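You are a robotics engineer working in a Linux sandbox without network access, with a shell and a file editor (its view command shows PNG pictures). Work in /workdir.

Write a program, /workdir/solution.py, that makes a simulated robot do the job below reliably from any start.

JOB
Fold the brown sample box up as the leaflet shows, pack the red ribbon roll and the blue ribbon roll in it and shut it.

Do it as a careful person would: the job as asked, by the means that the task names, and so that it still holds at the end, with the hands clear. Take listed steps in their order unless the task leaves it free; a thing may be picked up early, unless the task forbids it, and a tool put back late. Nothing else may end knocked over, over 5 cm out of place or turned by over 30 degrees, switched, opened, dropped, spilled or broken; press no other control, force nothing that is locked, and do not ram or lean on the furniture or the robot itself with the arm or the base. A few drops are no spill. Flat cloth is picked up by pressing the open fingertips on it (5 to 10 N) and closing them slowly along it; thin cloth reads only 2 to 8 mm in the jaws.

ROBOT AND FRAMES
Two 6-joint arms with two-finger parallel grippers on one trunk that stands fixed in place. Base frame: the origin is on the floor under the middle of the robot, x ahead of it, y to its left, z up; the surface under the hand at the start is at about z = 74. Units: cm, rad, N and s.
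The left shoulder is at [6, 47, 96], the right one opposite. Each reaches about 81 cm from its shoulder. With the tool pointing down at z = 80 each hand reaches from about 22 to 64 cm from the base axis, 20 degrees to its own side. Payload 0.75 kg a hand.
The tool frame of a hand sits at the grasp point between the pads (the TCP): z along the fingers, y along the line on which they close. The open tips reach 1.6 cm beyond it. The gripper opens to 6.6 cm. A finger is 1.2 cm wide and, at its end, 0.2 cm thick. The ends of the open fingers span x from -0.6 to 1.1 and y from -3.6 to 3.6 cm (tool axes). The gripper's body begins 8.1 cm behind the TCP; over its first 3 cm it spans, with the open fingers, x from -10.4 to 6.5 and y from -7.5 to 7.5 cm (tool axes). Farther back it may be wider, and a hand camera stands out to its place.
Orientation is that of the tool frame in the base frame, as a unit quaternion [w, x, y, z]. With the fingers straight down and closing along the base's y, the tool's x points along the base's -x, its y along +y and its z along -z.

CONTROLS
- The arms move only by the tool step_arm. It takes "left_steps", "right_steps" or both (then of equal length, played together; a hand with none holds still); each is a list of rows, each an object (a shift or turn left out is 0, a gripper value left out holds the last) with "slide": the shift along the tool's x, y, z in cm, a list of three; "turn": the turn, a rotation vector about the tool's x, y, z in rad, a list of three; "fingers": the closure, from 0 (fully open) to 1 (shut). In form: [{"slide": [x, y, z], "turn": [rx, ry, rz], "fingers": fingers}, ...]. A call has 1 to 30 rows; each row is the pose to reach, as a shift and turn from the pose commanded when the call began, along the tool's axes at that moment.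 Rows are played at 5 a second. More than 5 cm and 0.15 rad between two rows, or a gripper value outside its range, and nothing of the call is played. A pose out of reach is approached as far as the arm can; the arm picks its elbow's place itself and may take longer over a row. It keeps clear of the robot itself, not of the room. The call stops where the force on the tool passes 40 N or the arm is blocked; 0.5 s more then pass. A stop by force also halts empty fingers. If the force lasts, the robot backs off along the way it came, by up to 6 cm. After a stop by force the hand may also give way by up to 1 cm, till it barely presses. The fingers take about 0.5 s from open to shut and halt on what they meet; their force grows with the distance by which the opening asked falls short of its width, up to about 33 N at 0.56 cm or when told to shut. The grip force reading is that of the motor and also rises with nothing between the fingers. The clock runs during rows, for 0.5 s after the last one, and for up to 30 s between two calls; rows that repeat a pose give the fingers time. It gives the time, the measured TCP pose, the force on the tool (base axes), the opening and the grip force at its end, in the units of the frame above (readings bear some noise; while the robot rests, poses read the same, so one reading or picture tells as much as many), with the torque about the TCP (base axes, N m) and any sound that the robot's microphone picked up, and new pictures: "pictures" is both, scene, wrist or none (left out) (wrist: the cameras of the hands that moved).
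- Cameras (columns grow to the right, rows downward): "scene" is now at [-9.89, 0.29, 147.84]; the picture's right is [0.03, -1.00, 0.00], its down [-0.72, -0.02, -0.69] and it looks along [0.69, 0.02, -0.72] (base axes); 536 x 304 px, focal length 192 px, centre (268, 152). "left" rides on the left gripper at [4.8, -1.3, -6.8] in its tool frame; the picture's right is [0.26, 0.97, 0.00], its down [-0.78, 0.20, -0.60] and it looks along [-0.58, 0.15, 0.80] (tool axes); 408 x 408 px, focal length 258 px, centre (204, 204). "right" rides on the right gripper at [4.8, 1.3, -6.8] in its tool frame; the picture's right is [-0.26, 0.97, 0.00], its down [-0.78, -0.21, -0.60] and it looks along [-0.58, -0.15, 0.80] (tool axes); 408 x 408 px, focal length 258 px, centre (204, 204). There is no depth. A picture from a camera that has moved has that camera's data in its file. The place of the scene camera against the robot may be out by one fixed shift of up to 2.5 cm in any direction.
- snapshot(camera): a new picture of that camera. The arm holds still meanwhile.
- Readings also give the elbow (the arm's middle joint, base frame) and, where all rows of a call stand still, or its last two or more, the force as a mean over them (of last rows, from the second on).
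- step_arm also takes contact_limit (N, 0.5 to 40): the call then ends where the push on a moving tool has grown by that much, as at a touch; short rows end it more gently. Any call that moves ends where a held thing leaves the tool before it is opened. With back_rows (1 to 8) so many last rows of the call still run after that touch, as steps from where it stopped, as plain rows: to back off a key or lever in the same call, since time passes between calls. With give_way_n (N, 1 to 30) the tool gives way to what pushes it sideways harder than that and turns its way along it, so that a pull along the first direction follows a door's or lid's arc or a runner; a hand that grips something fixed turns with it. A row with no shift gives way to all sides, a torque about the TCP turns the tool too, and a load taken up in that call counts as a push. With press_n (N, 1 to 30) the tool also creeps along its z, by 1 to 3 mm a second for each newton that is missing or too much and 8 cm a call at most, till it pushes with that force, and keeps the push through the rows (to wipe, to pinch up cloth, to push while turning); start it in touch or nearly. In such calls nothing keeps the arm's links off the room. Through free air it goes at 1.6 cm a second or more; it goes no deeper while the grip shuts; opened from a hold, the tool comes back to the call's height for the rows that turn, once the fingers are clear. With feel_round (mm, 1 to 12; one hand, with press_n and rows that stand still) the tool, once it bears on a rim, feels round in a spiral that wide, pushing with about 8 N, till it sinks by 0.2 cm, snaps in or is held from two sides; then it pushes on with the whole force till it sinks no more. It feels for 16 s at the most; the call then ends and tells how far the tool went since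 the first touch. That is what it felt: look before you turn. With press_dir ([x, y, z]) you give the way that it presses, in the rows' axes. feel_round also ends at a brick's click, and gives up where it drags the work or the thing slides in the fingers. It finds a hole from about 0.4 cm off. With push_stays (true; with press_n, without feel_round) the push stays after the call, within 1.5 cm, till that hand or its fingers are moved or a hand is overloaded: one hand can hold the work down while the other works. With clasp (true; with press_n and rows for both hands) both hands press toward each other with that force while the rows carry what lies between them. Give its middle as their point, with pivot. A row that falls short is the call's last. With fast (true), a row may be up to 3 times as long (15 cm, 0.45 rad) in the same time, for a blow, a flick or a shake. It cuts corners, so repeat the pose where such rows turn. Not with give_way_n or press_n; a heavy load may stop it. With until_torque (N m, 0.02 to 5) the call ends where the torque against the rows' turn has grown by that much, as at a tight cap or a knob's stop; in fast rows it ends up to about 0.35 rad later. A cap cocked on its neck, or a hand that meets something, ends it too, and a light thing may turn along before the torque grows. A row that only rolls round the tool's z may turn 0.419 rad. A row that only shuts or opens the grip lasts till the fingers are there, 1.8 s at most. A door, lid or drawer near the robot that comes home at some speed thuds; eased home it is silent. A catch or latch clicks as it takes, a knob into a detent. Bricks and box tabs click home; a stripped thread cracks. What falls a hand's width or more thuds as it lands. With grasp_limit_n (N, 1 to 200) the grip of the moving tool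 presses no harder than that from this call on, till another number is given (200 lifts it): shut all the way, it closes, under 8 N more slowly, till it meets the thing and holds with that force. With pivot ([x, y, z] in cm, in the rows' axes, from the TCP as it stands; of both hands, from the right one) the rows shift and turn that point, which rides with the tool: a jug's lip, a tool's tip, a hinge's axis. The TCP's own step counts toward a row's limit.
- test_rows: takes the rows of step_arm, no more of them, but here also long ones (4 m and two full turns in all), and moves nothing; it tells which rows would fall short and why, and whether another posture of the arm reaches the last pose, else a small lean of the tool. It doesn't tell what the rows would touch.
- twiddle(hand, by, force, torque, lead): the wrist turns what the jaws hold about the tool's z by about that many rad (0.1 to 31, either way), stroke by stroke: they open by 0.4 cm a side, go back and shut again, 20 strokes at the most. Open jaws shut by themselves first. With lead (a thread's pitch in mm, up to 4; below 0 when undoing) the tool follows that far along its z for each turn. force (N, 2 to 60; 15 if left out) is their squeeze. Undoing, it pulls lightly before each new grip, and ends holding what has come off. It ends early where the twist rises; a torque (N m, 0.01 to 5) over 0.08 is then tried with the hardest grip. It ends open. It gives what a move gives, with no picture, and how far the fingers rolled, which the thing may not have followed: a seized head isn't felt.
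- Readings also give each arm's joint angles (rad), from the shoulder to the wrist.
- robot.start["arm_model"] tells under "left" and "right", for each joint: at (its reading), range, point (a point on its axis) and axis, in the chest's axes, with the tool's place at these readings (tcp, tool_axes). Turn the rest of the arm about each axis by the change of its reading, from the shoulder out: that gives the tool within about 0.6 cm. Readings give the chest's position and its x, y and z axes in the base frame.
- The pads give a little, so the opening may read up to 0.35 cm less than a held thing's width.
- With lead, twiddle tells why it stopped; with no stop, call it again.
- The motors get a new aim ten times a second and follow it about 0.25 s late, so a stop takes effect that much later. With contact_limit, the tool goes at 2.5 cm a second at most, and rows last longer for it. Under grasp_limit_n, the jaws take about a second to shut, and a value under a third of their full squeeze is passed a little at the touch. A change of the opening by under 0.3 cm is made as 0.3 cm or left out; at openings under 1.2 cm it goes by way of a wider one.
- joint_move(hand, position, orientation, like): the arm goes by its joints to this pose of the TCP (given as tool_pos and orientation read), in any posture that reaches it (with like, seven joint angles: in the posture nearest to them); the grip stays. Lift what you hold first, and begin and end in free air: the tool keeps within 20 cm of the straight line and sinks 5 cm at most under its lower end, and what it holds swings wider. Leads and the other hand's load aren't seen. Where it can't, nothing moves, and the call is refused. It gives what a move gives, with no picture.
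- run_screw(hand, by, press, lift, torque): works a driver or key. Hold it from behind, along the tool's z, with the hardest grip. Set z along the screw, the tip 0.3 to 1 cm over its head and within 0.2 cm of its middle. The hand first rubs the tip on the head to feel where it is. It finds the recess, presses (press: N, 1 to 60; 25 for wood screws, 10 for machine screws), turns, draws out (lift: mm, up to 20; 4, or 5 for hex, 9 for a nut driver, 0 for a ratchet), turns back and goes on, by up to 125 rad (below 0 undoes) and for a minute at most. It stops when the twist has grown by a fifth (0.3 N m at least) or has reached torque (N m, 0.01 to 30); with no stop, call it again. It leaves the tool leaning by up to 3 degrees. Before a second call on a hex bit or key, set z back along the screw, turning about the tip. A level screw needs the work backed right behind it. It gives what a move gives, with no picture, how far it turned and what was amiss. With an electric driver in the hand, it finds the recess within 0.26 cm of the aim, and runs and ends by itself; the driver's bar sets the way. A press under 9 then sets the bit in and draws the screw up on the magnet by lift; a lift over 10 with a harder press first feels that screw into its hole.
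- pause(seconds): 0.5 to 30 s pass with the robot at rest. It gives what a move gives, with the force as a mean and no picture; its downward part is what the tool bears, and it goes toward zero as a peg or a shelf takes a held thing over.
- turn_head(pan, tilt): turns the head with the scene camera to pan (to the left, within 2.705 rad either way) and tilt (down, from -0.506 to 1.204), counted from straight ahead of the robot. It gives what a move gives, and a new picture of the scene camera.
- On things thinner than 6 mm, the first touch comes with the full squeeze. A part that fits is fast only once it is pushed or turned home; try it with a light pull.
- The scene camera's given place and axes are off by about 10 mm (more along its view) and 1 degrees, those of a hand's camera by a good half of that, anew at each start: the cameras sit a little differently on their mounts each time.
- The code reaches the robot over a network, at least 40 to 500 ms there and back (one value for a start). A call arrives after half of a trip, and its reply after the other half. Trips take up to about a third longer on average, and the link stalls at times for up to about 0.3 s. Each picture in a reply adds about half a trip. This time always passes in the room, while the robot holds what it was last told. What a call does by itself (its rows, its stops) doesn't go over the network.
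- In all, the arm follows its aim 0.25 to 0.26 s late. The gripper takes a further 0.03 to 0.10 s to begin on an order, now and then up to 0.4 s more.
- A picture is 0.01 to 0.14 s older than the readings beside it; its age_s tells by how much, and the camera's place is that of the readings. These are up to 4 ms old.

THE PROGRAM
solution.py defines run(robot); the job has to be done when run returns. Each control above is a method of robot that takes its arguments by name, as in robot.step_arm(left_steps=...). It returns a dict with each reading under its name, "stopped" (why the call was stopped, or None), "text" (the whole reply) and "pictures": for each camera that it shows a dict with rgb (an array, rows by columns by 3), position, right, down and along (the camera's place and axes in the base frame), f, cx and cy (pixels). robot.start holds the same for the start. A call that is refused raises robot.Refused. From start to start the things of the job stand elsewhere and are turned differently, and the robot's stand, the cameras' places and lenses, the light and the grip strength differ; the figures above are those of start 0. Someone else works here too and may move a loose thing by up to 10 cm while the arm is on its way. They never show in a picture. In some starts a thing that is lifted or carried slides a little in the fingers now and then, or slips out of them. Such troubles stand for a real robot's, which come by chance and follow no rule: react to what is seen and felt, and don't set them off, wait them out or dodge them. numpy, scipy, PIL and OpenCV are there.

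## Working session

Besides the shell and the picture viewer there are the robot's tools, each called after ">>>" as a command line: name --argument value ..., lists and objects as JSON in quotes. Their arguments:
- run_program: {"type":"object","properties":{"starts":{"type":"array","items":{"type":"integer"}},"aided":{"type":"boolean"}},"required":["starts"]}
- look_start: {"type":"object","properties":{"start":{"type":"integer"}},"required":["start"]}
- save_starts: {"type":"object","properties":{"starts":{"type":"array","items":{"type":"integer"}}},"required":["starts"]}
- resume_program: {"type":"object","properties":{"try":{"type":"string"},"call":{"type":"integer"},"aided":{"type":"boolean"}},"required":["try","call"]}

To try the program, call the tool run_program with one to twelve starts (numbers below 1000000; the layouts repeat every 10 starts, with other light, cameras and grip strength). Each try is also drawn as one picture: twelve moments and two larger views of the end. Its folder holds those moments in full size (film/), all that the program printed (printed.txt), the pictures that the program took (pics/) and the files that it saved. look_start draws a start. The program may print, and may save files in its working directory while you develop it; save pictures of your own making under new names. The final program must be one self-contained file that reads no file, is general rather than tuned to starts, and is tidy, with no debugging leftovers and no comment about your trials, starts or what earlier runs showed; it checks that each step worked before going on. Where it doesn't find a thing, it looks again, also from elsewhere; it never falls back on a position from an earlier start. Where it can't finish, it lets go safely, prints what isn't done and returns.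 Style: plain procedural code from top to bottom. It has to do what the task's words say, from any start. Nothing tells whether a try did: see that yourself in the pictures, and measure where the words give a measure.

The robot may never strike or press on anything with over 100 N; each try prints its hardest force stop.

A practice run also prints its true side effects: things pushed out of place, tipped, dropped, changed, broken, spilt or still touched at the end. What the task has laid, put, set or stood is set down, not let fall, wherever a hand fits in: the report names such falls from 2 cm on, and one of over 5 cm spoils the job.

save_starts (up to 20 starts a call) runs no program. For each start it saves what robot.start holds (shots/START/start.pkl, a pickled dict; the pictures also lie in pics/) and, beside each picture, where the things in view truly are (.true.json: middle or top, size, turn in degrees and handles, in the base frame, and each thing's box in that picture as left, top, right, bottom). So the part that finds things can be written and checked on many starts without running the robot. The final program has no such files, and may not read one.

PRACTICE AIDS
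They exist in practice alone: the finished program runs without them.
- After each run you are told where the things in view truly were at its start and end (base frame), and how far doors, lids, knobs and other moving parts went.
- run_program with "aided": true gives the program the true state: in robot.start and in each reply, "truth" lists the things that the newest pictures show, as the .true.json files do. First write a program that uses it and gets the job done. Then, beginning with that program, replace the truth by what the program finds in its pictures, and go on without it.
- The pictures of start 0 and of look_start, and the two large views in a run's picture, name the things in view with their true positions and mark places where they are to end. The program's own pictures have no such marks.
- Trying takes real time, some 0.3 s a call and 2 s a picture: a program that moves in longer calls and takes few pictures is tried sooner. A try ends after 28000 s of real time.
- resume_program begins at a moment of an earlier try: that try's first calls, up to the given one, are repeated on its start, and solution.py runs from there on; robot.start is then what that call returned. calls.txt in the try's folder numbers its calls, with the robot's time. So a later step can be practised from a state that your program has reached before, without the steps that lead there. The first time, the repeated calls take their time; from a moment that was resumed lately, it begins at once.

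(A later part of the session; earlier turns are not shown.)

>>> run_program --starts '[30,31,32,33,34,35,36,37,38,39]' --aided true

```text
start 30: the program ran to its end; ended at 2192 s after 1213 calls; force stops 0; side effects: none; picture: runs/076_start30/film.png
truly, at the start (base frame, cm): brown sample box middle [32.7, -18.6, 74.1], turned 151.0 degrees; ribbon roll middle [52.2, 0.3, 74.9], turned -117.0 degrees; brown sample box inside top [32.6, -18.7, 74.3], turned 151.0 degrees; ribbon roll middle [56.9, -10.1, 74.9], turned -171.0 degrees; box leaflet middle [60.8, -47.5, 87.3], turned -147.0 degrees; brown sample box left side middle [41.5, -23.5, 74.1], turned to -0.0 degrees (shut 90.0, open 0.0); brown sample box left back ear middle [36.4, -32.7, 74.1], turned to 0.0 degrees (shut 90.0, open 0.0); brown sample box left front ear middle [46.7, -14.1, 74.1], turned to -0.0 degrees (shut 90.0, open 0.0); brown sample box left lid wing middle [30.5, -41.4, 74.1], turned to 0.0 degrees (shut 90.0, open 0.0); brown sample box back wall middle [27.5, -27.9, 74.1], turned to -0.0 degrees (shut 90.0, open 0.0); brown sample box front wall middle [37.8, -9.3, 74.1], turned to -0.0 degrees (shut 90.0, open 0.0); brown sample box lid middle [22.7, -36.7, 74.1], turned to 0.0 degrees (shut 90.0, open 0.0); brown sample box wall top middle [39.2, -6.8, 74.1], turned to -0.0 degrees (shut 90.0, open 0.0); brown sample box inner wall middle [40.5, -4.4, 74.1], turned to 0.0 degrees (shut 90.0, open 0.0); brown sample box right side middle [23.8, -13.7, 74.1], turned to -0.0 degrees (shut 90.0, open 0.0); brown sample box right front ear middle [29.0, -4.3, 74.1], turned to -0.0 degrees (shut 90.0, open 0.0)
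truly, at the end (base frame, cm): brown sample box back wall middle [39.2, -15.4, 76.6], turned to 87.4 degrees (shut 90.0, open 0.0); box leaflet middle [61.6, -49.0, 87.3], turned -143.0 degrees; brown sample box lid middle [40.2, -7.9, 79.1], turned to 92.3 degrees (shut 90.0, open 0.0); brown sample box right lid wing middle [33.2, -6.7, 77.2], turned to 95.8 degrees (shut 90.0, open 0.0); brown sample box wall top middle [41.2, 0.6, 79.1], turned to 82.5 degrees (shut 90.0, open 0.0); brown sample box right side middle [32.6, -6.2, 76.6], turned to 89.2 degrees (shut 90.0, open 0.0); brown sample box front wall middle [41.3, 0.9, 76.6], turned to 89.5 degrees (shut 90.0, open 0.0); brown sample box inner wall middle [41.2, 0.2, 76.7], turned to 96.6 degrees (shut 90.0, open 0.0); brown sample box lid flap middle [41.1, -0.2, 77.1], turned to 87.3 degrees (shut 90.0, open 0.0); brown sample box left side middle [47.9, -8.2, 76.6], turned to 89.2 degrees (shut 90.0, open 0.0)
truly, parts that move: brown sample box left side turns from 90 (shut) to 0 (open) degrees: -0 at the start, -0 to 141.5 on the way, 89.2 at the end; brown sample box left back ear turns from 90 (shut) to 0 (open) degrees: 0 at the start, -14.5 to 155.2 on the way, 89.3 at the end; brown sample box left front ear turns from 90 (shut) to 0 (open) degrees: -0 at the start, -14.6 to 162.1 on the way, 89.6 at the end; brown sample box left lid wing turns from 90 (shut) to 0 (open) degrees: 0 at the start, 0 to 161.9 on the way, 92.1 at the end; brown sample box back wall turns from 90 (shut) to 0 (open) degrees: -0 at the start, -1.4 to 90.5 on the way, 87.4 at the end; brown sample box front wall turns from 90 (shut) to 0 (open) degrees: -0 at the start, -0.5 to 92 on the way, 89.5 at the end; brown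 sample box lid turns from 90 (shut) to 0 (open) degrees: 0 at the start, -0.5 to 92.3 on the way, 92.3 at the end; brown sample box wall top turns from 90 (shut) to 0 (open) degrees: -0 at the start, -3.7 to 93.8 on the way, 82.5 at the end
The box is folded, packed and shut.

start 31: the program ran to its end; ended at 1710 s after 1162 calls; force stops 0; side effects: none; picture: runs/076_start31/film.png
truly, at the start (base frame, cm): brown sample box middle [45.9, 4.0, 74.1], turned -178.0 degrees; ribbon roll middle [35.3, 30.0, 74.9], turned -91.0 degrees; brown sample box inside top [45.9, 3.8, 74.3], turned -178.0 degrees; ribbon roll middle [47.2, 32.2, 74.9], turned -73.0 degrees; brown sample box inner wall middle [45.3, 20.1, 74.1], turned to 0.0 degrees (shut 90.0, open 0.0); brown sample box right front ear middle [35.4, 14.3, 74.1], turned to -0.0 degrees (shut 90.0, open 0.0); brown sample box wall top middle [45.4, 17.4, 74.1], turned to -0.0 degrees (shut 90.0, open 0.0); brown sample box front wall middle [45.5, 14.6, 74.1], turned to -0.0 degrees (shut 90.0, open 0.0); brown sample box lid flap middle [47.2, -26.4, 74.1], turned to 0.0 degrees (shut 90.0, open 0.0); brown sample box right side middle [35.8, 3.5, 74.1], turned to -0.0 degrees (shut 90.0, open 0.0); brown sample box left front ear middle [55.6, 15.1, 74.1], turned to -0.0 degrees (shut 90.0, open 0.0); loom cam middle [45.9, -99.5, 74.6], turned 25.0 degrees
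truly, at the end (base frame, cm): brown sample box middle [39.5, -0.6, 74.1], turned 179.0 degrees; brown sample box wall top middle [39.6, 7.2, 79.1], turned to 76.7 degrees (shut 90.0, open 0.0); brown sample box right front ear middle [34.8, 7.3, 76.6], turned to 89.6 degrees (shut 90.0, open 0.0); brown sample box front wall middle [39.6, 7.6, 76.6], turned to 89.6 degrees (shut 90.0, open 0.0); brown sample box inner wall middle [39.6, 6.9, 76.8], turned to 102.2 degrees (shut 90.0, open 0.0); brown sample box back wall middle [39.4, -8.9, 76.6], turned to 87.5 degrees (shut 90.0, open 0.0); brown sample box right side middle [31.8, -0.5, 76.6], turned to 89.4 degrees (shut 90.0, open 0.0); brown sample box lid middle [39.5, -1.3, 78.9], turned to 93.4 degrees (shut 90.0, open 0.0); brown sample box left side middle [47.2, -0.7, 76.6], turned to 89.4 degrees (shut 90.0, open 0.0)
truly, parts that move: brown sample box inner wall turns from 90 (shut) to 0 (open) degrees: 0 at the start, -0.1 to 121.5 on the way, 102.2 at the end; brown sample box right front ear turns from 90 (shut) to 0 (open) degrees: -0 at the start, -27.9 to 165.9 on the way, 89.6 at the end; brown sample box wall top turns from 90 (shut) to 0 (open) degrees: -0 at the start, -3.4 to 89.4 on the way, 76.7 at the end; brown sample box front wall turns from 90 (shut) to 0 (open) degrees: -0 at the start, -0.2 to 92.3 on the way, 89.6 at the end; brown sample box lid flap turns from 90 (shut) to 0 (open) degrees: 0 at the start, 0 to 118.5 on the way, 86.3 at the end; brown sample box right side turns from 90 (shut) to 0 (open) degrees: -0 at the start, -0 to 146.7 on the way, 89.4 at the end; brown sample box left front ear turns from 90 (shut) to 0 (open) degrees: -0 at the start, -15.8 to 162.1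 on the way, 89.9 at the end; brown sample box right lid wing turns from 90 (shut) to 0 (open) degrees: 0 at the start, 0 to 169.2 on the way, 94.1 at the end
The box is folded, packed and shut.

start 32: the program ran to its end; ended at 2160 s after 1241 calls; force stops 2, the hardest at 40 N; side effects: none; picture: runs/076_start32/film.png
truly, at the start (base frame, cm): brown sample box middle [46.4, 2.5, 74.1], turned 176.0 degrees; ribbon roll middle [32.7, 29.4, 74.9], turned -111.0 degrees; brown sample box inside top [46.4, 2.3, 74.3], turned 176.0 degrees; ribbon roll middle [57.8, 28.4, 74.9], turned -101.0 degrees; brown sample box right side middle [36.3, 3.3, 74.1], turned to -0.0 degrees (shut 90.0, open 0.0); brown sample box right back ear middle [35.5, -7.3, 74.1], turned to 0.0 degrees (shut 90.0, open 0.0); brown sample box inner wall middle [47.6, 18.6, 74.1], turned to 0.0 degrees (shut 90.0, open 0.0); brown sample box wall top middle [47.4, 15.9, 74.1], turned to -0.0 degrees (shut 90.0, open 0.0); brown sample box right front ear middle [37.2, 14.0, 74.1], turned to -0.0 degrees (shut 90.0, open 0.0); brown sample box front wall middle [47.2, 13.1, 74.1], turned to -0.0 degrees (shut 90.0, open 0.0); brown sample box right lid wing middle [35.7, -17.8, 74.1], turned to 0.0 degrees (shut 90.0, open 0.0); brown sample box back wall middle [45.6, -8.1, 74.1], turned to -0.0 degrees (shut 90.0, open 0.0); brown sample box left front ear middle [57.3, 12.4, 74.1], turned to -0.0 degrees (shut 90.0, open 0.0); brown sample box lid middle [44.8, -18.2, 74.1], turned to 0.0 degrees (shut 90.0, open 0.0); brown sample box left side middle [56.5, 1.7, 74.1], turned to -0.0 degrees (shut 90.0, open 0.0); brown sample box left back ear middle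 [55.7, -8.8, 74.1], turned to 0.0 degrees (shut 90.0, open 0.0)
truly, at the end (base frame, cm): brown sample box middle [40.0, 0.5, 74.1], turned 170.0 degrees; ribbon roll middle [36.4, 2.8, 75.2], turned 54.0 degrees; brown sample box inside top [40.0, 0.3, 74.3], turned 170.0 degrees; ribbon roll middle [43.2, 1.4, 75.2], turned -100.0 degrees; brown sample box wall top middle [41.3, 8.2, 79.1], turned to 87.4 degrees (shut 90.0, open 0.0); brown sample box front wall middle [41.4, 8.6, 76.6], turned to 89.4 degrees (shut 90.0, open 0.0); brown sample box lid middle [38.3, -9.7, 85.6], turned to 45.6 degrees (shut 90.0, open 0.0); brown sample box lid flap middle [38.7, -7.0, 93.8], turned to 65.3 degrees (shut 90.0, open 0.0); brown sample box inner wall middle [41.3, 7.9, 76.7], turned to 91.8 degrees (shut 90.0, open 0.0); brown sample box right lid wing middle [31.7, -6.7, 85.7], turned to 96.5 degrees (shut 90.0, open 0.0); brown sample box left lid wing middle [45.5, -9.0, 85.7], turned to 94.8 degrees (shut 90.0, open 0.0); brown sample box right side middle [32.4, 1.8, 76.6], turned to 89.0 degrees (shut 90.0, open 0.0); brown sample box back wall middle [38.4, -9.1, 76.1], turned to 50.9 degrees (shut 90.0, open 0.0); brown sample box right back ear middle [33.8, -6.6, 76.6], turned to 86.3 degrees (shut 90.0, open 0.0); brown sample box left back ear middle [43.5, -8.2, 76.6], turned to 86.3 degrees (shut 90.0, open 0.0); brown sample box left side middle [47.6, -0.8, 76.6], turned to 89.0 degrees (shut 90.0, open 0.0)
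truly, parts that move: brown sample box right side turns from 90 (shut) to 0 (open) degrees: -0 at the start, -0 to 143.2 on the way, 89 at the end; brown sample box right back ear turns from 90 (shut) to 0 (open) degrees: 0 at the start, -19.1 to 154.1 on the way, 86.3 at the end; brown sample box inner wall turns from 90 (shut) to 0 (open) degrees: 0 at the start, -0.1 to 122.3 on the way, 91.8 at the end; brown sample box wall top turns from 90 (shut) to 0 (open) degrees: -0 at the start, -4.1 to 90.4 on the way, 87.4 at the end; brown sample box right front ear turns from 90 (shut) to 0 (open) degrees: -0 at the start, -19.2 to 166 on the way, 89.6 at the end; brown sample box front wall turns from 90 (shut) to 0 (open) degrees: -0 at the start, -2 to 93.1 on the way, 89.4 at the end; brown sample box right lid wing turns from 90 (shut) to 0 (open) degrees: 0 at the start, 0 to 169.3 on the way, 96.5 at the end; brown sample box back wall turns from 90 (shut) to 0 (open) degrees: -0 at the start, -1.3 to 90.5 on the way, 50.9 at the end
Stopped: the box is not to be seen - not done: shut box

start 33: the program ran to its end; ended at 2089 s after 1308 calls; force stops 3, the hardest at 40 N; side effects: none; picture: runs/076_start33/film.png
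truly, at the start (base frame, cm): brown sample box middle [41.5, 4.2, 74.1], turned 144.0 degrees; ribbon roll middle [35.3, 28.0, 74.9], turned -72.0 degrees; brown sample box inside top [41.4, 4.0, 74.3], turned 144.0 degrees; ribbon roll middle [50.6, 28.4, 74.9], turned -91.0 degrees; brown sample box right back ear middle [27.1, 1.6, 74.1], turned to 0.0 degrees (shut 90.0, open 0.0); brown sample box back wall middle [35.2, -4.4, 74.1], turned to -0.0 degrees (shut 90.0, open 0.0); brown sample box right lid wing middle [21.7, -7.5, 74.1], turned to 0.0 degrees (shut 90.0, open 0.0); brown sample box right side middle [33.3, 10.1, 74.1], turned to -0.0 degrees (shut 90.0, open 0.0); brown sample box lid middle [29.3, -12.6, 74.1], turned to 0.0 degrees (shut 90.0, open 0.0); brown sample box left back ear middle [43.4, -10.3, 74.1], turned to 0.0 degrees (shut 90.0, open 0.0); brown sample box left lid wing middle [36.4, -18.2, 74.1], turned to 0.0 degrees (shut 90.0, open 0.0); brown sample box lid flap middle [23.6, -20.4, 74.1], turned to 0.0 degrees (shut 90.0, open 0.0); brown sample box left side middle [49.7, -1.8, 74.1], turned to -0.0 degrees (shut 90.0, open 0.0); brown sample box right front ear middle [39.7, 18.8, 74.1], turned to -0.0 degrees (shut 90.0, open 0.0); brown sample box front wall middle [47.8, 12.8, 74.1], turned to -0.0 degrees (shut 90.0, open 0.0); brown sample box wall top middle [49.4, 15.0, 74.1], turned to -0.0 degrees (shut 90.0, open 0.0)
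truly, at the end (base frame, cm): brown sample box middle [39.6, -0.5, 74.1], turned -179.0 degrees; brown sample box wall top middle [39.5, 7.4, 79.1], turned to 77.6 degrees (shut 90.0, open 0.0); brown sample box right front ear middle [34.8, 7.3, 76.6], turned to 89.6 degrees (shut 90.0, open 0.0); brown sample box front wall middle [39.5, 7.7, 76.6], turned to 89.6 degrees (shut 90.0, open 0.0); brown sample box inner wall middle [39.5, 7.0, 76.8], turned to 101.4 degrees (shut 90.0, open 0.0); brown sample box back wall middle [39.7, -8.8, 76.6], turned to 87.6 degrees (shut 90.0, open 0.0); brown sample box right side middle [31.9, -0.6, 76.6], turned to 89.5 degrees (shut 90.0, open 0.0); brown sample box lid middle [39.6, -1.2, 78.8], turned to 94.1 degrees (shut 90.0, open 0.0); brown sample box left side middle [47.3, -0.4, 76.6], turned to 89.5 degrees (shut 90.0, open 0.0)
truly, parts that move: brown sample box right back ear turns from 90 (shut) to 0 (open) degrees: 0 at the start, -29.9 to 152.6 on the way, 89.3 at the end; brown sample box back wall turns from 90 (shut) to 0 (open) degrees: -0 at the start, -1.3 to 90.5 on the way, 87.6 at the end; brown sample box right lid wing turns from 90 (shut) to 0 (open) degrees: 0 at the start, 0 to 167.8 on the way, 94.5 at the end; brown sample box right side turns from 90 (shut) to 0 (open) degrees: -0 at the start, -0 to 147.5 on the way, 89.5 at the end; brown sample box lid turns from 90 (shut) to 0 (open) degrees: 0 at the start, -0.5 to 94.1 on the way, 94.1 at the end; brown sample box left back ear turns from 90 (shut) to 0 (open) degrees: 0 at the start, -7.7 to 151.1 on the way, 89.3 at the end; brown sample box left lid wing turns from 90 (shut) to 0 (open) degrees: 0 at the start, 0 to 167.3 on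 the way, 95 at the end; brown sample box lid flap turns from 90 (shut) to 0 (open) degrees: 0 at the start, 0 to 130.2 on the way, 85.7 at the end
The box is folded, packed and shut.

start 34: the program ran to its end; ended at 1771 s after 1163 calls; force stops 2, the hardest at 40 N; side effects: none; picture: runs/076_start34/film.png
truly, at the start (base frame, cm): brown sample box middle [43.5, 1.9, 74.1], turned -166.0 degrees; ribbon roll middle [35.5, 33.8, 74.9], turned -105.0 degrees; brown sample box inside top [43.5, 1.7, 74.3], turned -166.0 degrees; ribbon roll middle [50.9, 31.0, 74.9], turned -119.0 degrees; brown sample box right side middle [33.7, -0.7, 74.1], turned to -0.0 degrees (shut 90.0, open 0.0); brown sample box right back ear middle [36.3, -10.9, 74.1], turned to 0.0 degrees (shut 90.0, open 0.0); brown sample box back wall middle [46.1, -8.4, 74.1], turned to -0.0 degrees (shut 90.0, open 0.0); brown sample box right front ear middle [31.0, 9.8, 74.1], turned to -0.0 degrees (shut 90.0, open 0.0); brown sample box front wall middle [40.8, 12.2, 74.1], turned to -0.0 degrees (shut 90.0, open 0.0); brown sample box inner wall middle [39.4, 17.5, 74.1], turned to 0.0 degrees (shut 90.0, open 0.0); brown sample box wall top middle [40.1, 14.9, 74.1], turned to -0.0 degrees (shut 90.0, open 0.0); brown sample box right lid wing middle [39.9, -20.8, 74.1], turned to 0.0 degrees (shut 90.0, open 0.0); brown sample box left side middle [53.3, 4.4, 74.1], turned to -0.0 degrees (shut 90.0, open 0.0); brown sample box lid middle [48.6, -18.2, 74.1], turned to 0.0 degrees (shut 90.0, open 0.0); brown sample box left back ear middle [55.9, -5.9, 74.1], turned to 0.0 degrees (shut 90.0, open 0.0); brown sample box left front ear middle [50.6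, 14.8, 74.1], turned to -0.0 degrees (shut 90.0, open 0.0)
truly, at the end (base frame, cm): brown sample box wall top middle [38.2, 8.8, 79.1], turned to 76.1 degrees (shut 90.0, open 0.0); brown sample box front wall middle [38.2, 9.1, 76.6], turned to 89.6 degrees (shut 90.0, open 0.0); brown sample box inner wall middle [38.3, 8.4, 76.8], turned to 102.9 degrees (shut 90.0, open 0.0); brown sample box lid flap middle [38.4, 8.0, 77.0], turned to 87.0 degrees (shut 90.0, open 0.0); brown sample box lid middle [39.9, 0.4, 79.0], turned to 92.7 degrees (shut 90.0, open 0.0); brown sample box back wall middle [41.3, -7.0, 76.6], turned to 87.5 degrees (shut 90.0, open 0.0); brown sample box right lid wing middle [32.8, -0.7, 77.1], turned to 93.0 degrees (shut 90.0, open 0.0); brown sample box right side middle [32.2, -0.4, 76.6], turned to 89.3 degrees (shut 90.0, open 0.0); brown sample box left side middle [47.3, 2.6, 76.6], turned to 89.3 degrees (shut 90.0, open 0.0)
truly, parts that move: brown sample box right side turns from 90 (shut) to 0 (open) degrees: -0 at the start, -0 to 144.9 on the way, 89.3 at the end; brown sample box right back ear turns from 90 (shut) to 0 (open) degrees: 0 at the start, -23.6 to 155.1 on the way, 89.3 at the end; brown sample box back wall turns from 90 (shut) to 0 (open) degrees: -0 at the start, -1.4 to 90.5 on the way, 87.5 at the end; brown sample box right front ear turns from 90 (shut) to 0 (open) degrees: -0 at the start, -23.7 to 166.7 on the way, 89.6 at the end; brown sample box front wall turns from 90 (shut) to 0 (open) degrees: -0 at the start, -1 to 91.4 on the way, 89.6 at the end; brown sample box inner wall turns from 90 (shut) to 0 (open) degrees: 0 at the start, -0.4 to 124.1 on the way, 102.9 at the end; brown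 sample box wall top turns from 90 (shut) to 0 (open) degrees: -0 at the start, -3.2 to 89.6 on the way, 76.1 at the end; brown sample box right lid wing turns from 90 (shut) to 0 (open) degrees: 0 at the start, 0 to 165.9 on the way, 93 at the end
The box is folded, packed and shut.

start 35: the program ran to its end; ended at 1866 s after 1110 calls; force stops 4, the hardest at 40 N; side effects: none; picture: runs/076_start35/film.png
truly, at the start (base frame, cm): brown sample box middle [46.3, -1.4, 74.1], turned -168.0 degrees; ribbon roll middle [42.6, 33.2, 74.9], turned -101.0 degrees; brown sample box inside top [46.4, -1.6, 74.3], turned -168.0 degrees; ribbon roll middle [51.7, 28.6, 74.9], turned -58.0 degrees; brown sample box inner wall middle [42.9, 14.4, 74.1], turned to 0.0 degrees (shut 90.0, open 0.0); brown sample box wall top middle [43.5, 11.7, 74.1], turned to -0.0 degrees (shut 90.0, open 0.0); brown sample box front wall middle [44.1, 8.9, 74.1], turned to -0.0 degrees (shut 90.0, open 0.0); brown sample box right front ear middle [34.2, 6.9, 74.1], turned to -0.0 degrees (shut 90.0, open 0.0); brown sample box right side middle [36.4, -3.6, 74.1], turned to -0.0 degrees (shut 90.0, open 0.0); brown sample box left front ear middle [53.9, 11.2, 74.1], turned to -0.0 degrees (shut 90.0, open 0.0); brown sample box right back ear middle [38.7, -13.9, 74.1], turned to 0.0 degrees (shut 90.0, open 0.0); brown sample box back wall middle [48.6, -11.8, 74.1], turned to -0.0 degrees (shut 90.0, open 0.0); brown sample box right lid wing middle [41.9, -23.9, 74.1], turned to 0.0 degrees (shut 90.0, open 0.0); brown sample box left side middle [56.2, 0.7, 74.1], turned to -0.0 degrees (shut 90.0, open 0.0); brown sample box lid middle [50.7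, -21.7, 74.1], turned to 0.0 degrees (shut 90.0, open 0.0); brown sample box left back ear middle [58.4, -9.6, 74.1], turned to 0.0 degrees (shut 90.0, open 0.0)
truly, at the end (base frame, cm): brown sample box middle [39.4, 2.5, 74.1], turned -180.0 degrees; brown sample box wall top middle [39.4, 10.3, 79.1], turned to 80.7 degrees (shut 90.0, open 0.0); brown sample box front wall middle [39.4, 10.7, 76.6], turned to 89.5 degrees (shut 90.0, open 0.0); brown sample box inner wall middle [39.4, 10.0, 76.7], turned to 98.3 degrees (shut 90.0, open 0.0); brown sample box right side middle [31.7, 2.5, 76.6], turned to 89.4 degrees (shut 90.0, open 0.0); brown sample box lid middle [39.4, 1.8, 78.9], turned to 93.7 degrees (shut 90.0, open 0.0); brown sample box right back ear middle [34.5, -5.4, 76.6], turned to 89.7 degrees (shut 90.0, open 0.0); brown sample box back wall middle [39.4, -5.8, 76.6], turned to 87.6 degrees (shut 90.0, open 0.0); brown sample box left side middle [47.1, 2.5, 76.6], turned to 89.4 degrees (shut 90.0, open 0.0)
truly, parts that move: brown sample box inner wall turns from 90 (shut) to 0 (open) degrees: 0 at the start, -0.4 to 125.9 on the way, 98.3 at the end; brown sample box wall top turns from 90 (shut) to 0 (open) degrees: -0 at the start, -3.3 to 90 on the way, 80.7 at the end; brown sample box front wall turns from 90 (shut) to 0 (open) degrees: -0 at the start, -0.3 to 92.9 on the way, 89.5 at the end; brown sample box right front ear turns from 90 (shut) to 0 (open) degrees: -0 at the start, -16.8 to 165.9 on the way, 89.6 at the end; brown sample box right side turns from 90 (shut) to 0 (open) degrees: -0 at the start, -0 to 142.2 on the way, 89.4 at the end; brown sample box left front ear turns from 90 (shut) to 0 (open) degrees: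 -0 at the start, -9.2 to 161.9 on the way, 89.9 at the end; brown sample box right back ear turns from 90 (shut) to 0 (open) degrees: 0 at the start, -16.7 to 153.5 on the way, 89.7 at the end; brown sample box back wall turns from 90 (shut) to 0 (open) degrees: -0 at the start, -1.3 to 90.5 on the way, 87.6 at the end
The box is folded, packed and shut.

start 36: the program ran to its end; ended at 1169 s after 773 calls; force stops 1, the hardest at 42 N; side effects: none; picture: runs/076_start36/film.png
truly, at the start (base frame, cm): brown sample box middle [41.6, -20.1, 74.1], turned 130.0 degrees; ribbon roll middle [46.8, 2.8, 74.9], turned -171.0 degrees; brown sample box inside top [41.5, -20.2, 74.3], turned 130.0 degrees; ribbon roll middle [61.0, -5.5, 74.9], turned -121.0 degrees; box leaflet middle [61.7, -45.5, 87.3], turned -145.0 degrees; brown sample box left side middle [48.1, -27.8, 74.1], turned to -0.0 degrees (shut 90.0, open 0.0); brown sample box left back ear middle [40.1, -34.6, 74.1], turned to 0.0 degrees (shut 90.0, open 0.0); brown sample box left front ear middle [56.3, -20.8, 74.1], turned to -0.0 degrees (shut 90.0, open 0.0); brown sample box back wall middle [33.5, -27.0, 74.1], turned to -0.0 degrees (shut 90.0, open 0.0); brown sample box left lid wing middle [31.5, -40.6, 74.1], turned to 0.0 degrees (shut 90.0, open 0.0); brown sample box right front ear middle [43.2, -5.4, 74.1], turned to -0.0 degrees (shut 90.0, open 0.0); brown sample box right side middle [35.0, -12.4, 74.1], turned to -0.0 degrees (shut 90.0, open 0.0); brown sample box front wall middle [49.7, -13.2, 74.1], turned to -0.0 degrees (shut 90.0, open 0.0); brown sample box lid middle [25.8, -33.5, 74.1], turned to 0.0 degrees (shut 90.0, open 0.0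); brown sample box wall top middle [51.8, -11.4, 74.1], turned to -0.0 degrees (shut 90.0, open 0.0); brown sample box inner wall middle [53.9, -9.6, 74.1], turned to 0.0 degrees (shut 90.0, open 0.0)
truly, at the end (base frame, cm): ribbon roll middle [55.8, 18.1, 74.9], turned 174.0 degrees; ribbon roll middle [61.4, -5.0, 74.9], turned -131.0 degrees; box leaflet middle [61.7, -45.5, 87.3], turned -145.0 degrees
truly, parts that move: brown sample box left side turns from 90 (shut) to 0 (open) degrees: -0 at the start, -0 to 141.2 on the way, 88.6 at the end; brown sample box left back ear turns from 90 (shut) to 0 (open) degrees: 0 at the start, -13.9 to 151.6 on the way, 76.9 at the end; brown sample box left front ear turns from 90 (shut) to 0 (open) degrees: -0 at the start, -13.9 to 162.5 on the way, 89.4 at the end; brown sample box back wall turns from 90 (shut) to 0 (open) degrees: -0 at the start, -0.3 to 2.4 on the way, 2.4 at the end; brown sample box left lid wing turns from 90 (shut) to 0 (open) degrees: 0 at the start, 0 to 0.2 on the way, 0.2 at the end; brown sample box right front ear turns from 90 (shut) to 0 (open) degrees: -0 at the start, -7.9 to 162.8 on the way, 89.4 at the end; brown sample box right side turns from 90 (shut) to 0 (open) degrees: -0 at the start, -0 to 138.4 on the way, 88.6 at the end; brown sample box front wall turns from 90 (shut) to 0 (open) degrees: -0 at the start, -0.3 to 95.5 on the way, 87.5 at the end
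Stopped: the box is not to be seen - not done: fold front, fold lid edges, fold back wall, pack rolls, shut box

start 37: the program ran to its end; ended at 2059 s after 1219 calls; force stops 3, the hardest at 40 N; side effects: none; picture: runs/076_start37/film.png
truly, at the start (base frame, cm): brown sample box middle [44.5, -2.0, 74.1], turned -150.0 degrees; ribbon roll middle [39.6, 32.3, 74.9], turned -113.0 degrees; brown sample box inside top [44.6, -2.1, 74.3], turned -150.0 degrees; ribbon roll middle [56.7, 32.9, 74.9], turned -120.0 degrees; brown sample box right front ear middle [30.4, 2.2, 74.1], turned to -0.0 degrees (shut 90.0, open 0.0); brown sample box right side middle [35.8, -7.1, 74.1], turned to -0.0 degrees (shut 90.0, open 0.0); brown sample box front wall middle [39.2, 7.2, 74.1], turned to -0.0 degrees (shut 90.0, open 0.0); brown sample box wall top middle [37.8, 9.6, 74.1], turned to -0.0 degrees (shut 90.0, open 0.0); brown sample box inner wall middle [36.4, 12.0, 74.1], turned to 0.0 degrees (shut 90.0, open 0.0); brown sample box right back ear middle [41.1, -16.2, 74.1], turned to 0.0 degrees (shut 90.0, open 0.0); brown sample box back wall middle [49.9, -11.2, 74.1], turned to -0.0 degrees (shut 90.0, open 0.0); brown sample box left front ear middle [47.9, 12.4, 74.1], turned to -0.0 degrees (shut 90.0, open 0.0); brown sample box left side middle [53.3, 3.1, 74.1], turned to -0.0 degrees (shut 90.0, open 0.0); brown sample box left back ear middle [58.6, -6.0, 74.1], turned to 0.0 degrees (shut 90.0, open 0.0); brown sample box right lid wing middle [47.3, -24.8, 74.1], turned to 0.0 degrees (shut 90.0, open 0.0); brown sample box lid middle [55.0, -19.9, 74.1], turned to 0.0 degrees (shut 90.0, open 0.0)
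truly, at the end (base frame, cm): brown sample box middle [40.4, 0.2, 74.1], turned -180.0 degrees; brown sample box wall top middle [40.3, 8.1, 79.1], turned to 81.2 degrees (shut 90.0, open 0.0); brown sample box right front ear middle [35.6, 8.0, 76.6], turned to 89.6 degrees (shut 90.0, open 0.0); brown sample box front wall middle [40.3, 8.4, 76.6], turned to 89.5 degrees (shut 90.0, open 0.0); brown sample box inner wall middle [40.3, 7.7, 76.7], turned to 97.9 degrees (shut 90.0, open 0.0); brown sample box right back ear middle [35.5, -7.7, 76.6], turned to 89.7 degrees (shut 90.0, open 0.0); brown sample box back wall middle [40.4, -8.1, 76.6], turned to 87.5 degrees (shut 90.0, open 0.0); brown sample box right side middle [32.7, 0.2, 76.6], turned to 89.4 degrees (shut 90.0, open 0.0); brown sample box right lid wing middle [33.2, -0.2, 77.0], turned to 92.0 degrees (shut 90.0, open 0.0); brown sample box lid middle [40.4, -0.5, 78.9], turned to 93.4 degrees (shut 90.0, open 0.0); brown sample box left side middle [48.0, 0.2, 76.6], turned to 89.4 degrees (shut 90.0, open 0.0)
truly, parts that move: brown sample box right front ear turns from 90 (shut) to 0 (open) degrees: -0 at the start, -26.9 to 161.3 on the way, 89.6 at the end; brown sample box right side turns from 90 (shut) to 0 (open) degrees: -0 at the start, -0 to 146.1 on the way, 89.4 at the end; brown sample box front wall turns from 90 (shut) to 0 (open) degrees: -0 at the start, -0.3 to 93.4 on the way, 89.5 at the end; brown sample box wall top turns from 90 (shut) to 0 (open) degrees: -0 at the start, -3.4 to 89.9 on the way, 81.2 at the end; brown sample box inner wall turns from 90 (shut) to 0 (open) degrees: 0 at the start, -0.3 to 121.8 on the way, 97.9 at the end; brown sample box right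 back ear turns from 90 (shut) to 0 (open) degrees: 0 at the start, -26.9 to 153.1 on the way, 89.7 at the end; brown sample box back wall turns from 90 (shut) to 0 (open) degrees: -0 at the start, -1.7 to 90.5 on the way, 87.5 at the end; brown sample box left front ear turns from 90 (shut) to 0 (open) degrees: -0 at the start, -7.5 to 162.9 on the way, 89.9 at the end
The box is folded, packed and shut.

start 38: the program ran to its end; ended at 2200 s after 1181 calls; force stops 2, the hardest at 42 N; side effects: none; picture: runs/076_start38/film.png
truly, at the start (base frame, cm): brown sample box middle [41.0, 6.5, 74.1], turned 152.0 degrees; ribbon roll middle [36.6, 31.9, 74.9], turned -87.0 degrees; brown sample box inside top [41.0, 6.4, 74.3], turned 152.0 degrees; ribbon roll middle [45.5, 30.8, 74.9], turned -114.0 degrees; brown sample box right back ear middle [27.2, 1.9, 74.1], turned to 0.0 degrees (shut 90.0, open 0.0); brown sample box back wall middle [36.1, -2.9, 74.1], turned to -0.0 degrees (shut 90.0, open 0.0); brown sample box right lid wing middle [23.2, -7.9, 74.1], turned to 0.0 degrees (shut 90.0, open 0.0); brown sample box right side middle [32.1, 11.2, 74.1], turned to -0.0 degrees (shut 90.0, open 0.0); brown sample box lid middle [31.4, -11.8, 74.1], turned to 0.0 degrees (shut 90.0, open 0.0); brown sample box left back ear middle [45.0, -7.6, 74.1], turned to 0.0 degrees (shut 90.0, open 0.0); brown sample box right front ear middle [37.1, 20.7, 74.1], turned to -0.0 degrees (shut 90.0, open 0.0); brown sample box left lid wing middle [39.2, -16.3, 74.1], turned to 0.0 degrees (shut 90.0, open 0.0); brown sample box left side middle [50.0, 1.8, 74.1], turned to -0.0 degrees (shut 90.0, open 0.0); brown sample box lid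 flap middle [26.8, -20.3, 74.1], turned to 0.0 degrees (shut 90.0, open 0.0); brown sample box front wall middle [46.0, 15.9, 74.1], turned to -0.0 degrees (shut 90.0, open 0.0); brown sample box inner wall middle [48.6, 20.8, 74.1], turned to 0.0 degrees (shut 90.0, open 0.0)
truly, at the end (base frame, cm): brown sample box wall top middle [38.1, 8.9, 79.1], turned to 84.7 degrees (shut 90.0, open 0.0); brown sample box front wall middle [38.0, 9.2, 76.6], turned to 89.4 degrees (shut 90.0, open 0.0); brown sample box inner wall middle [38.1, 8.5, 76.7], turned to 94.4 degrees (shut 90.0, open 0.0); brown sample box lid flap middle [38.2, 8.1, 76.8], turned to 86.3 degrees (shut 90.0, open 0.0); brown sample box lid middle [39.3, 0.4, 78.9], turned to 93.4 degrees (shut 90.0, open 0.0); brown sample box right side middle [31.7, 0.0, 76.6], turned to 89.4 degrees (shut 90.0, open 0.0); brown sample box right lid wing middle [32.4, -0.4, 77.0], turned to 95.5 degrees (shut 90.0, open 0.0); brown sample box left side middle [46.8, 2.3, 76.6], turned to 89.4 degrees (shut 90.0, open 0.0); brown sample box back wall middle [40.5, -7.1, 76.6], turned to 87.5 degrees (shut 90.0, open 0.0)
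truly, parts that move: brown sample box right back ear turns from 90 (shut) to 0 (open) degrees: 0 at the start, -4.7 to 155.4 on the way, 89.3 at the end; brown sample box back wall turns from 90 (shut) to 0 (open) degrees: -0 at the start, -1.1 to 90.5 on the way, 87.5 at the end; brown sample box right lid wing turns from 90 (shut) to 0 (open) degrees: 0 at the start, 0 to 168 on the way, 95.5 at the end; brown sample box right side turns from 90 (shut) to 0 (open) degrees: -0 at the start, -0 to 136.8 on the way, 89.4 at the end; brown sample box lid turns from 90 (shut) to 0 (open) degrees: 0 at the start, -0.6 to 93.4 on the way, 93.4 at the end; brown sample box left back ear turns from 90 (shut) to 0 (open) degrees: 0 at the start, -13.4 to 152.6 on the way, 89.3 at the end; brown sample box right front ear turns from 90 (shut) to 0 (open) degrees: -0 at the start, -4.8 to 165 on the way, 89.6 at the end; brown sample box left lid wing turns from 90 (shut) to 0 (open) degrees: 0 at the start, 0 to 169.1 on the way, 96.5 at the end
The box is folded, packed and shut.

start 39: the program ran to its end; ended at 2160 s after 1147 calls; force stops 0; side effects: none; picture: runs/076_start39/film.png
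truly, at the start (base frame, cm): brown sample box middle [39.8, 1.6, 74.1], turned 152.0 degrees; ribbon roll middle [46.2, 28.6, 74.9], turned -93.0 degrees; brown sample box inside top [39.7, 1.5, 74.3], turned 152.0 degrees; ribbon roll middle [58.6, 27.8, 74.9], turned -54.0 degrees; brown sample box back wall middle [34.7, -7.7, 74.1], turned to -0.0 degrees (shut 90.0, open 0.0); brown sample box right back ear middle [25.9, -2.8, 74.1], turned to 0.0 degrees (shut 90.0, open 0.0); brown sample box right side middle [30.9, 6.5, 74.1], turned to -0.0 degrees (shut 90.0, open 0.0); brown sample box left back ear middle [43.6, -12.5, 74.1], turned to 0.0 degrees (shut 90.0, open 0.0); brown sample box lid middle [29.9, -16.6, 74.1], turned to 0.0 degrees (shut 90.0, open 0.0); brown sample box left side middle [48.7, -3.2, 74.1], turned to -0.0 degrees (shut 90.0, open 0.0); brown sample box right lid wing middle [21.8, -12.5, 74.1], turned to 0.0 degrees (shut 90.0, open 0.0); brown sample box left lid wing middle [37.7, -21.2, 74.1], turned to 0.0 degrees (shut 90.0, open 0.0); brown sample box front wall middle [44.9, 11.0, 74.1], turned to -0.0 degrees (shut 90.0, open 0.0); brown sample box right front ear middle [36.0, 15.9, 74.1], turned to -0.0 degrees (shut 90.0, open 0.0); brown sample box wall top middle [46.2, 13.4, 74.1], turned to -0.0 degrees (shut 90.0, open 0.0); brown sample box left front ear middle [53.8, 6.3, 74.1], turned to -0.0 degrees (shut 90.0, open 0.0)
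truly, at the end (base frame, cm): brown sample box wall top middle [38.4, 7.5, 79.1], turned to 83.4 degrees (shut 90.0, open 0.0); brown sample box front wall middle [38.3, 7.8, 76.6], turned to 89.5 degrees (shut 90.0, open 0.0); brown sample box inner wall middle [38.4, 7.1, 76.7], turned to 95.7 degrees (shut 90.0, open 0.0); brown sample box back wall middle [40.7, -8.5, 76.6], turned to 87.6 degrees (shut 90.0, open 0.0); brown sample box lid middle [39.6, -1.0, 78.9], turned to 93.8 degrees (shut 90.0, open 0.0); brown sample box right side middle [31.9, -1.4, 76.6], turned to 89.4 degrees (shut 90.0, open 0.0); brown sample box right lid wing middle [32.7, -1.7, 77.0], turned to 96.9 degrees (shut 90.0, open 0.0); brown sample box left side middle [47.1, 0.8, 76.6], turned to 89.4 degrees (shut 90.0, open 0.0)
truly, parts that move: brown sample box back wall turns from 90 (shut) to 0 (open) degrees: -0 at the start, -1.5 to 90.5 on the way, 87.6 at the end; brown sample box right back ear turns from 90 (shut) to 0 (open) degrees: 0 at the start, -21.6 to 152 on the way, 89.3 at the end; brown sample box right side turns from 90 (shut) to 0 (open) degrees: -0 at the start, -0 to 144.1 on the way, 89.4 at the end; brown sample box left back ear turns from 90 (shut) to 0 (open) degrees: 0 at the start, -20.3 to 154.3 on the way, 89.3 at the end; brown sample box lid turns from 90 (shut) to 0 (open) degrees: 0 at the start, -0.5 to 93.8 on the way, 93.8 at the end; brown sample box left side turns from 90 (shut) to 0 (open) degrees: -0 at the start, -0 to 143.7 on the way, 89.4 at the end; brown sample box right lid wing turns from 90 (shut) to 0 (open) degrees: 0 at the start, 0 to 169.1 on the way, 96.9 at the end; brown sample box left lid wing turns from 90 (shut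) to 0 (open) degrees: 0 at the start, 0 to 168.5 on the way, 95.9 at the end
The box is folded, packed and shut.
```

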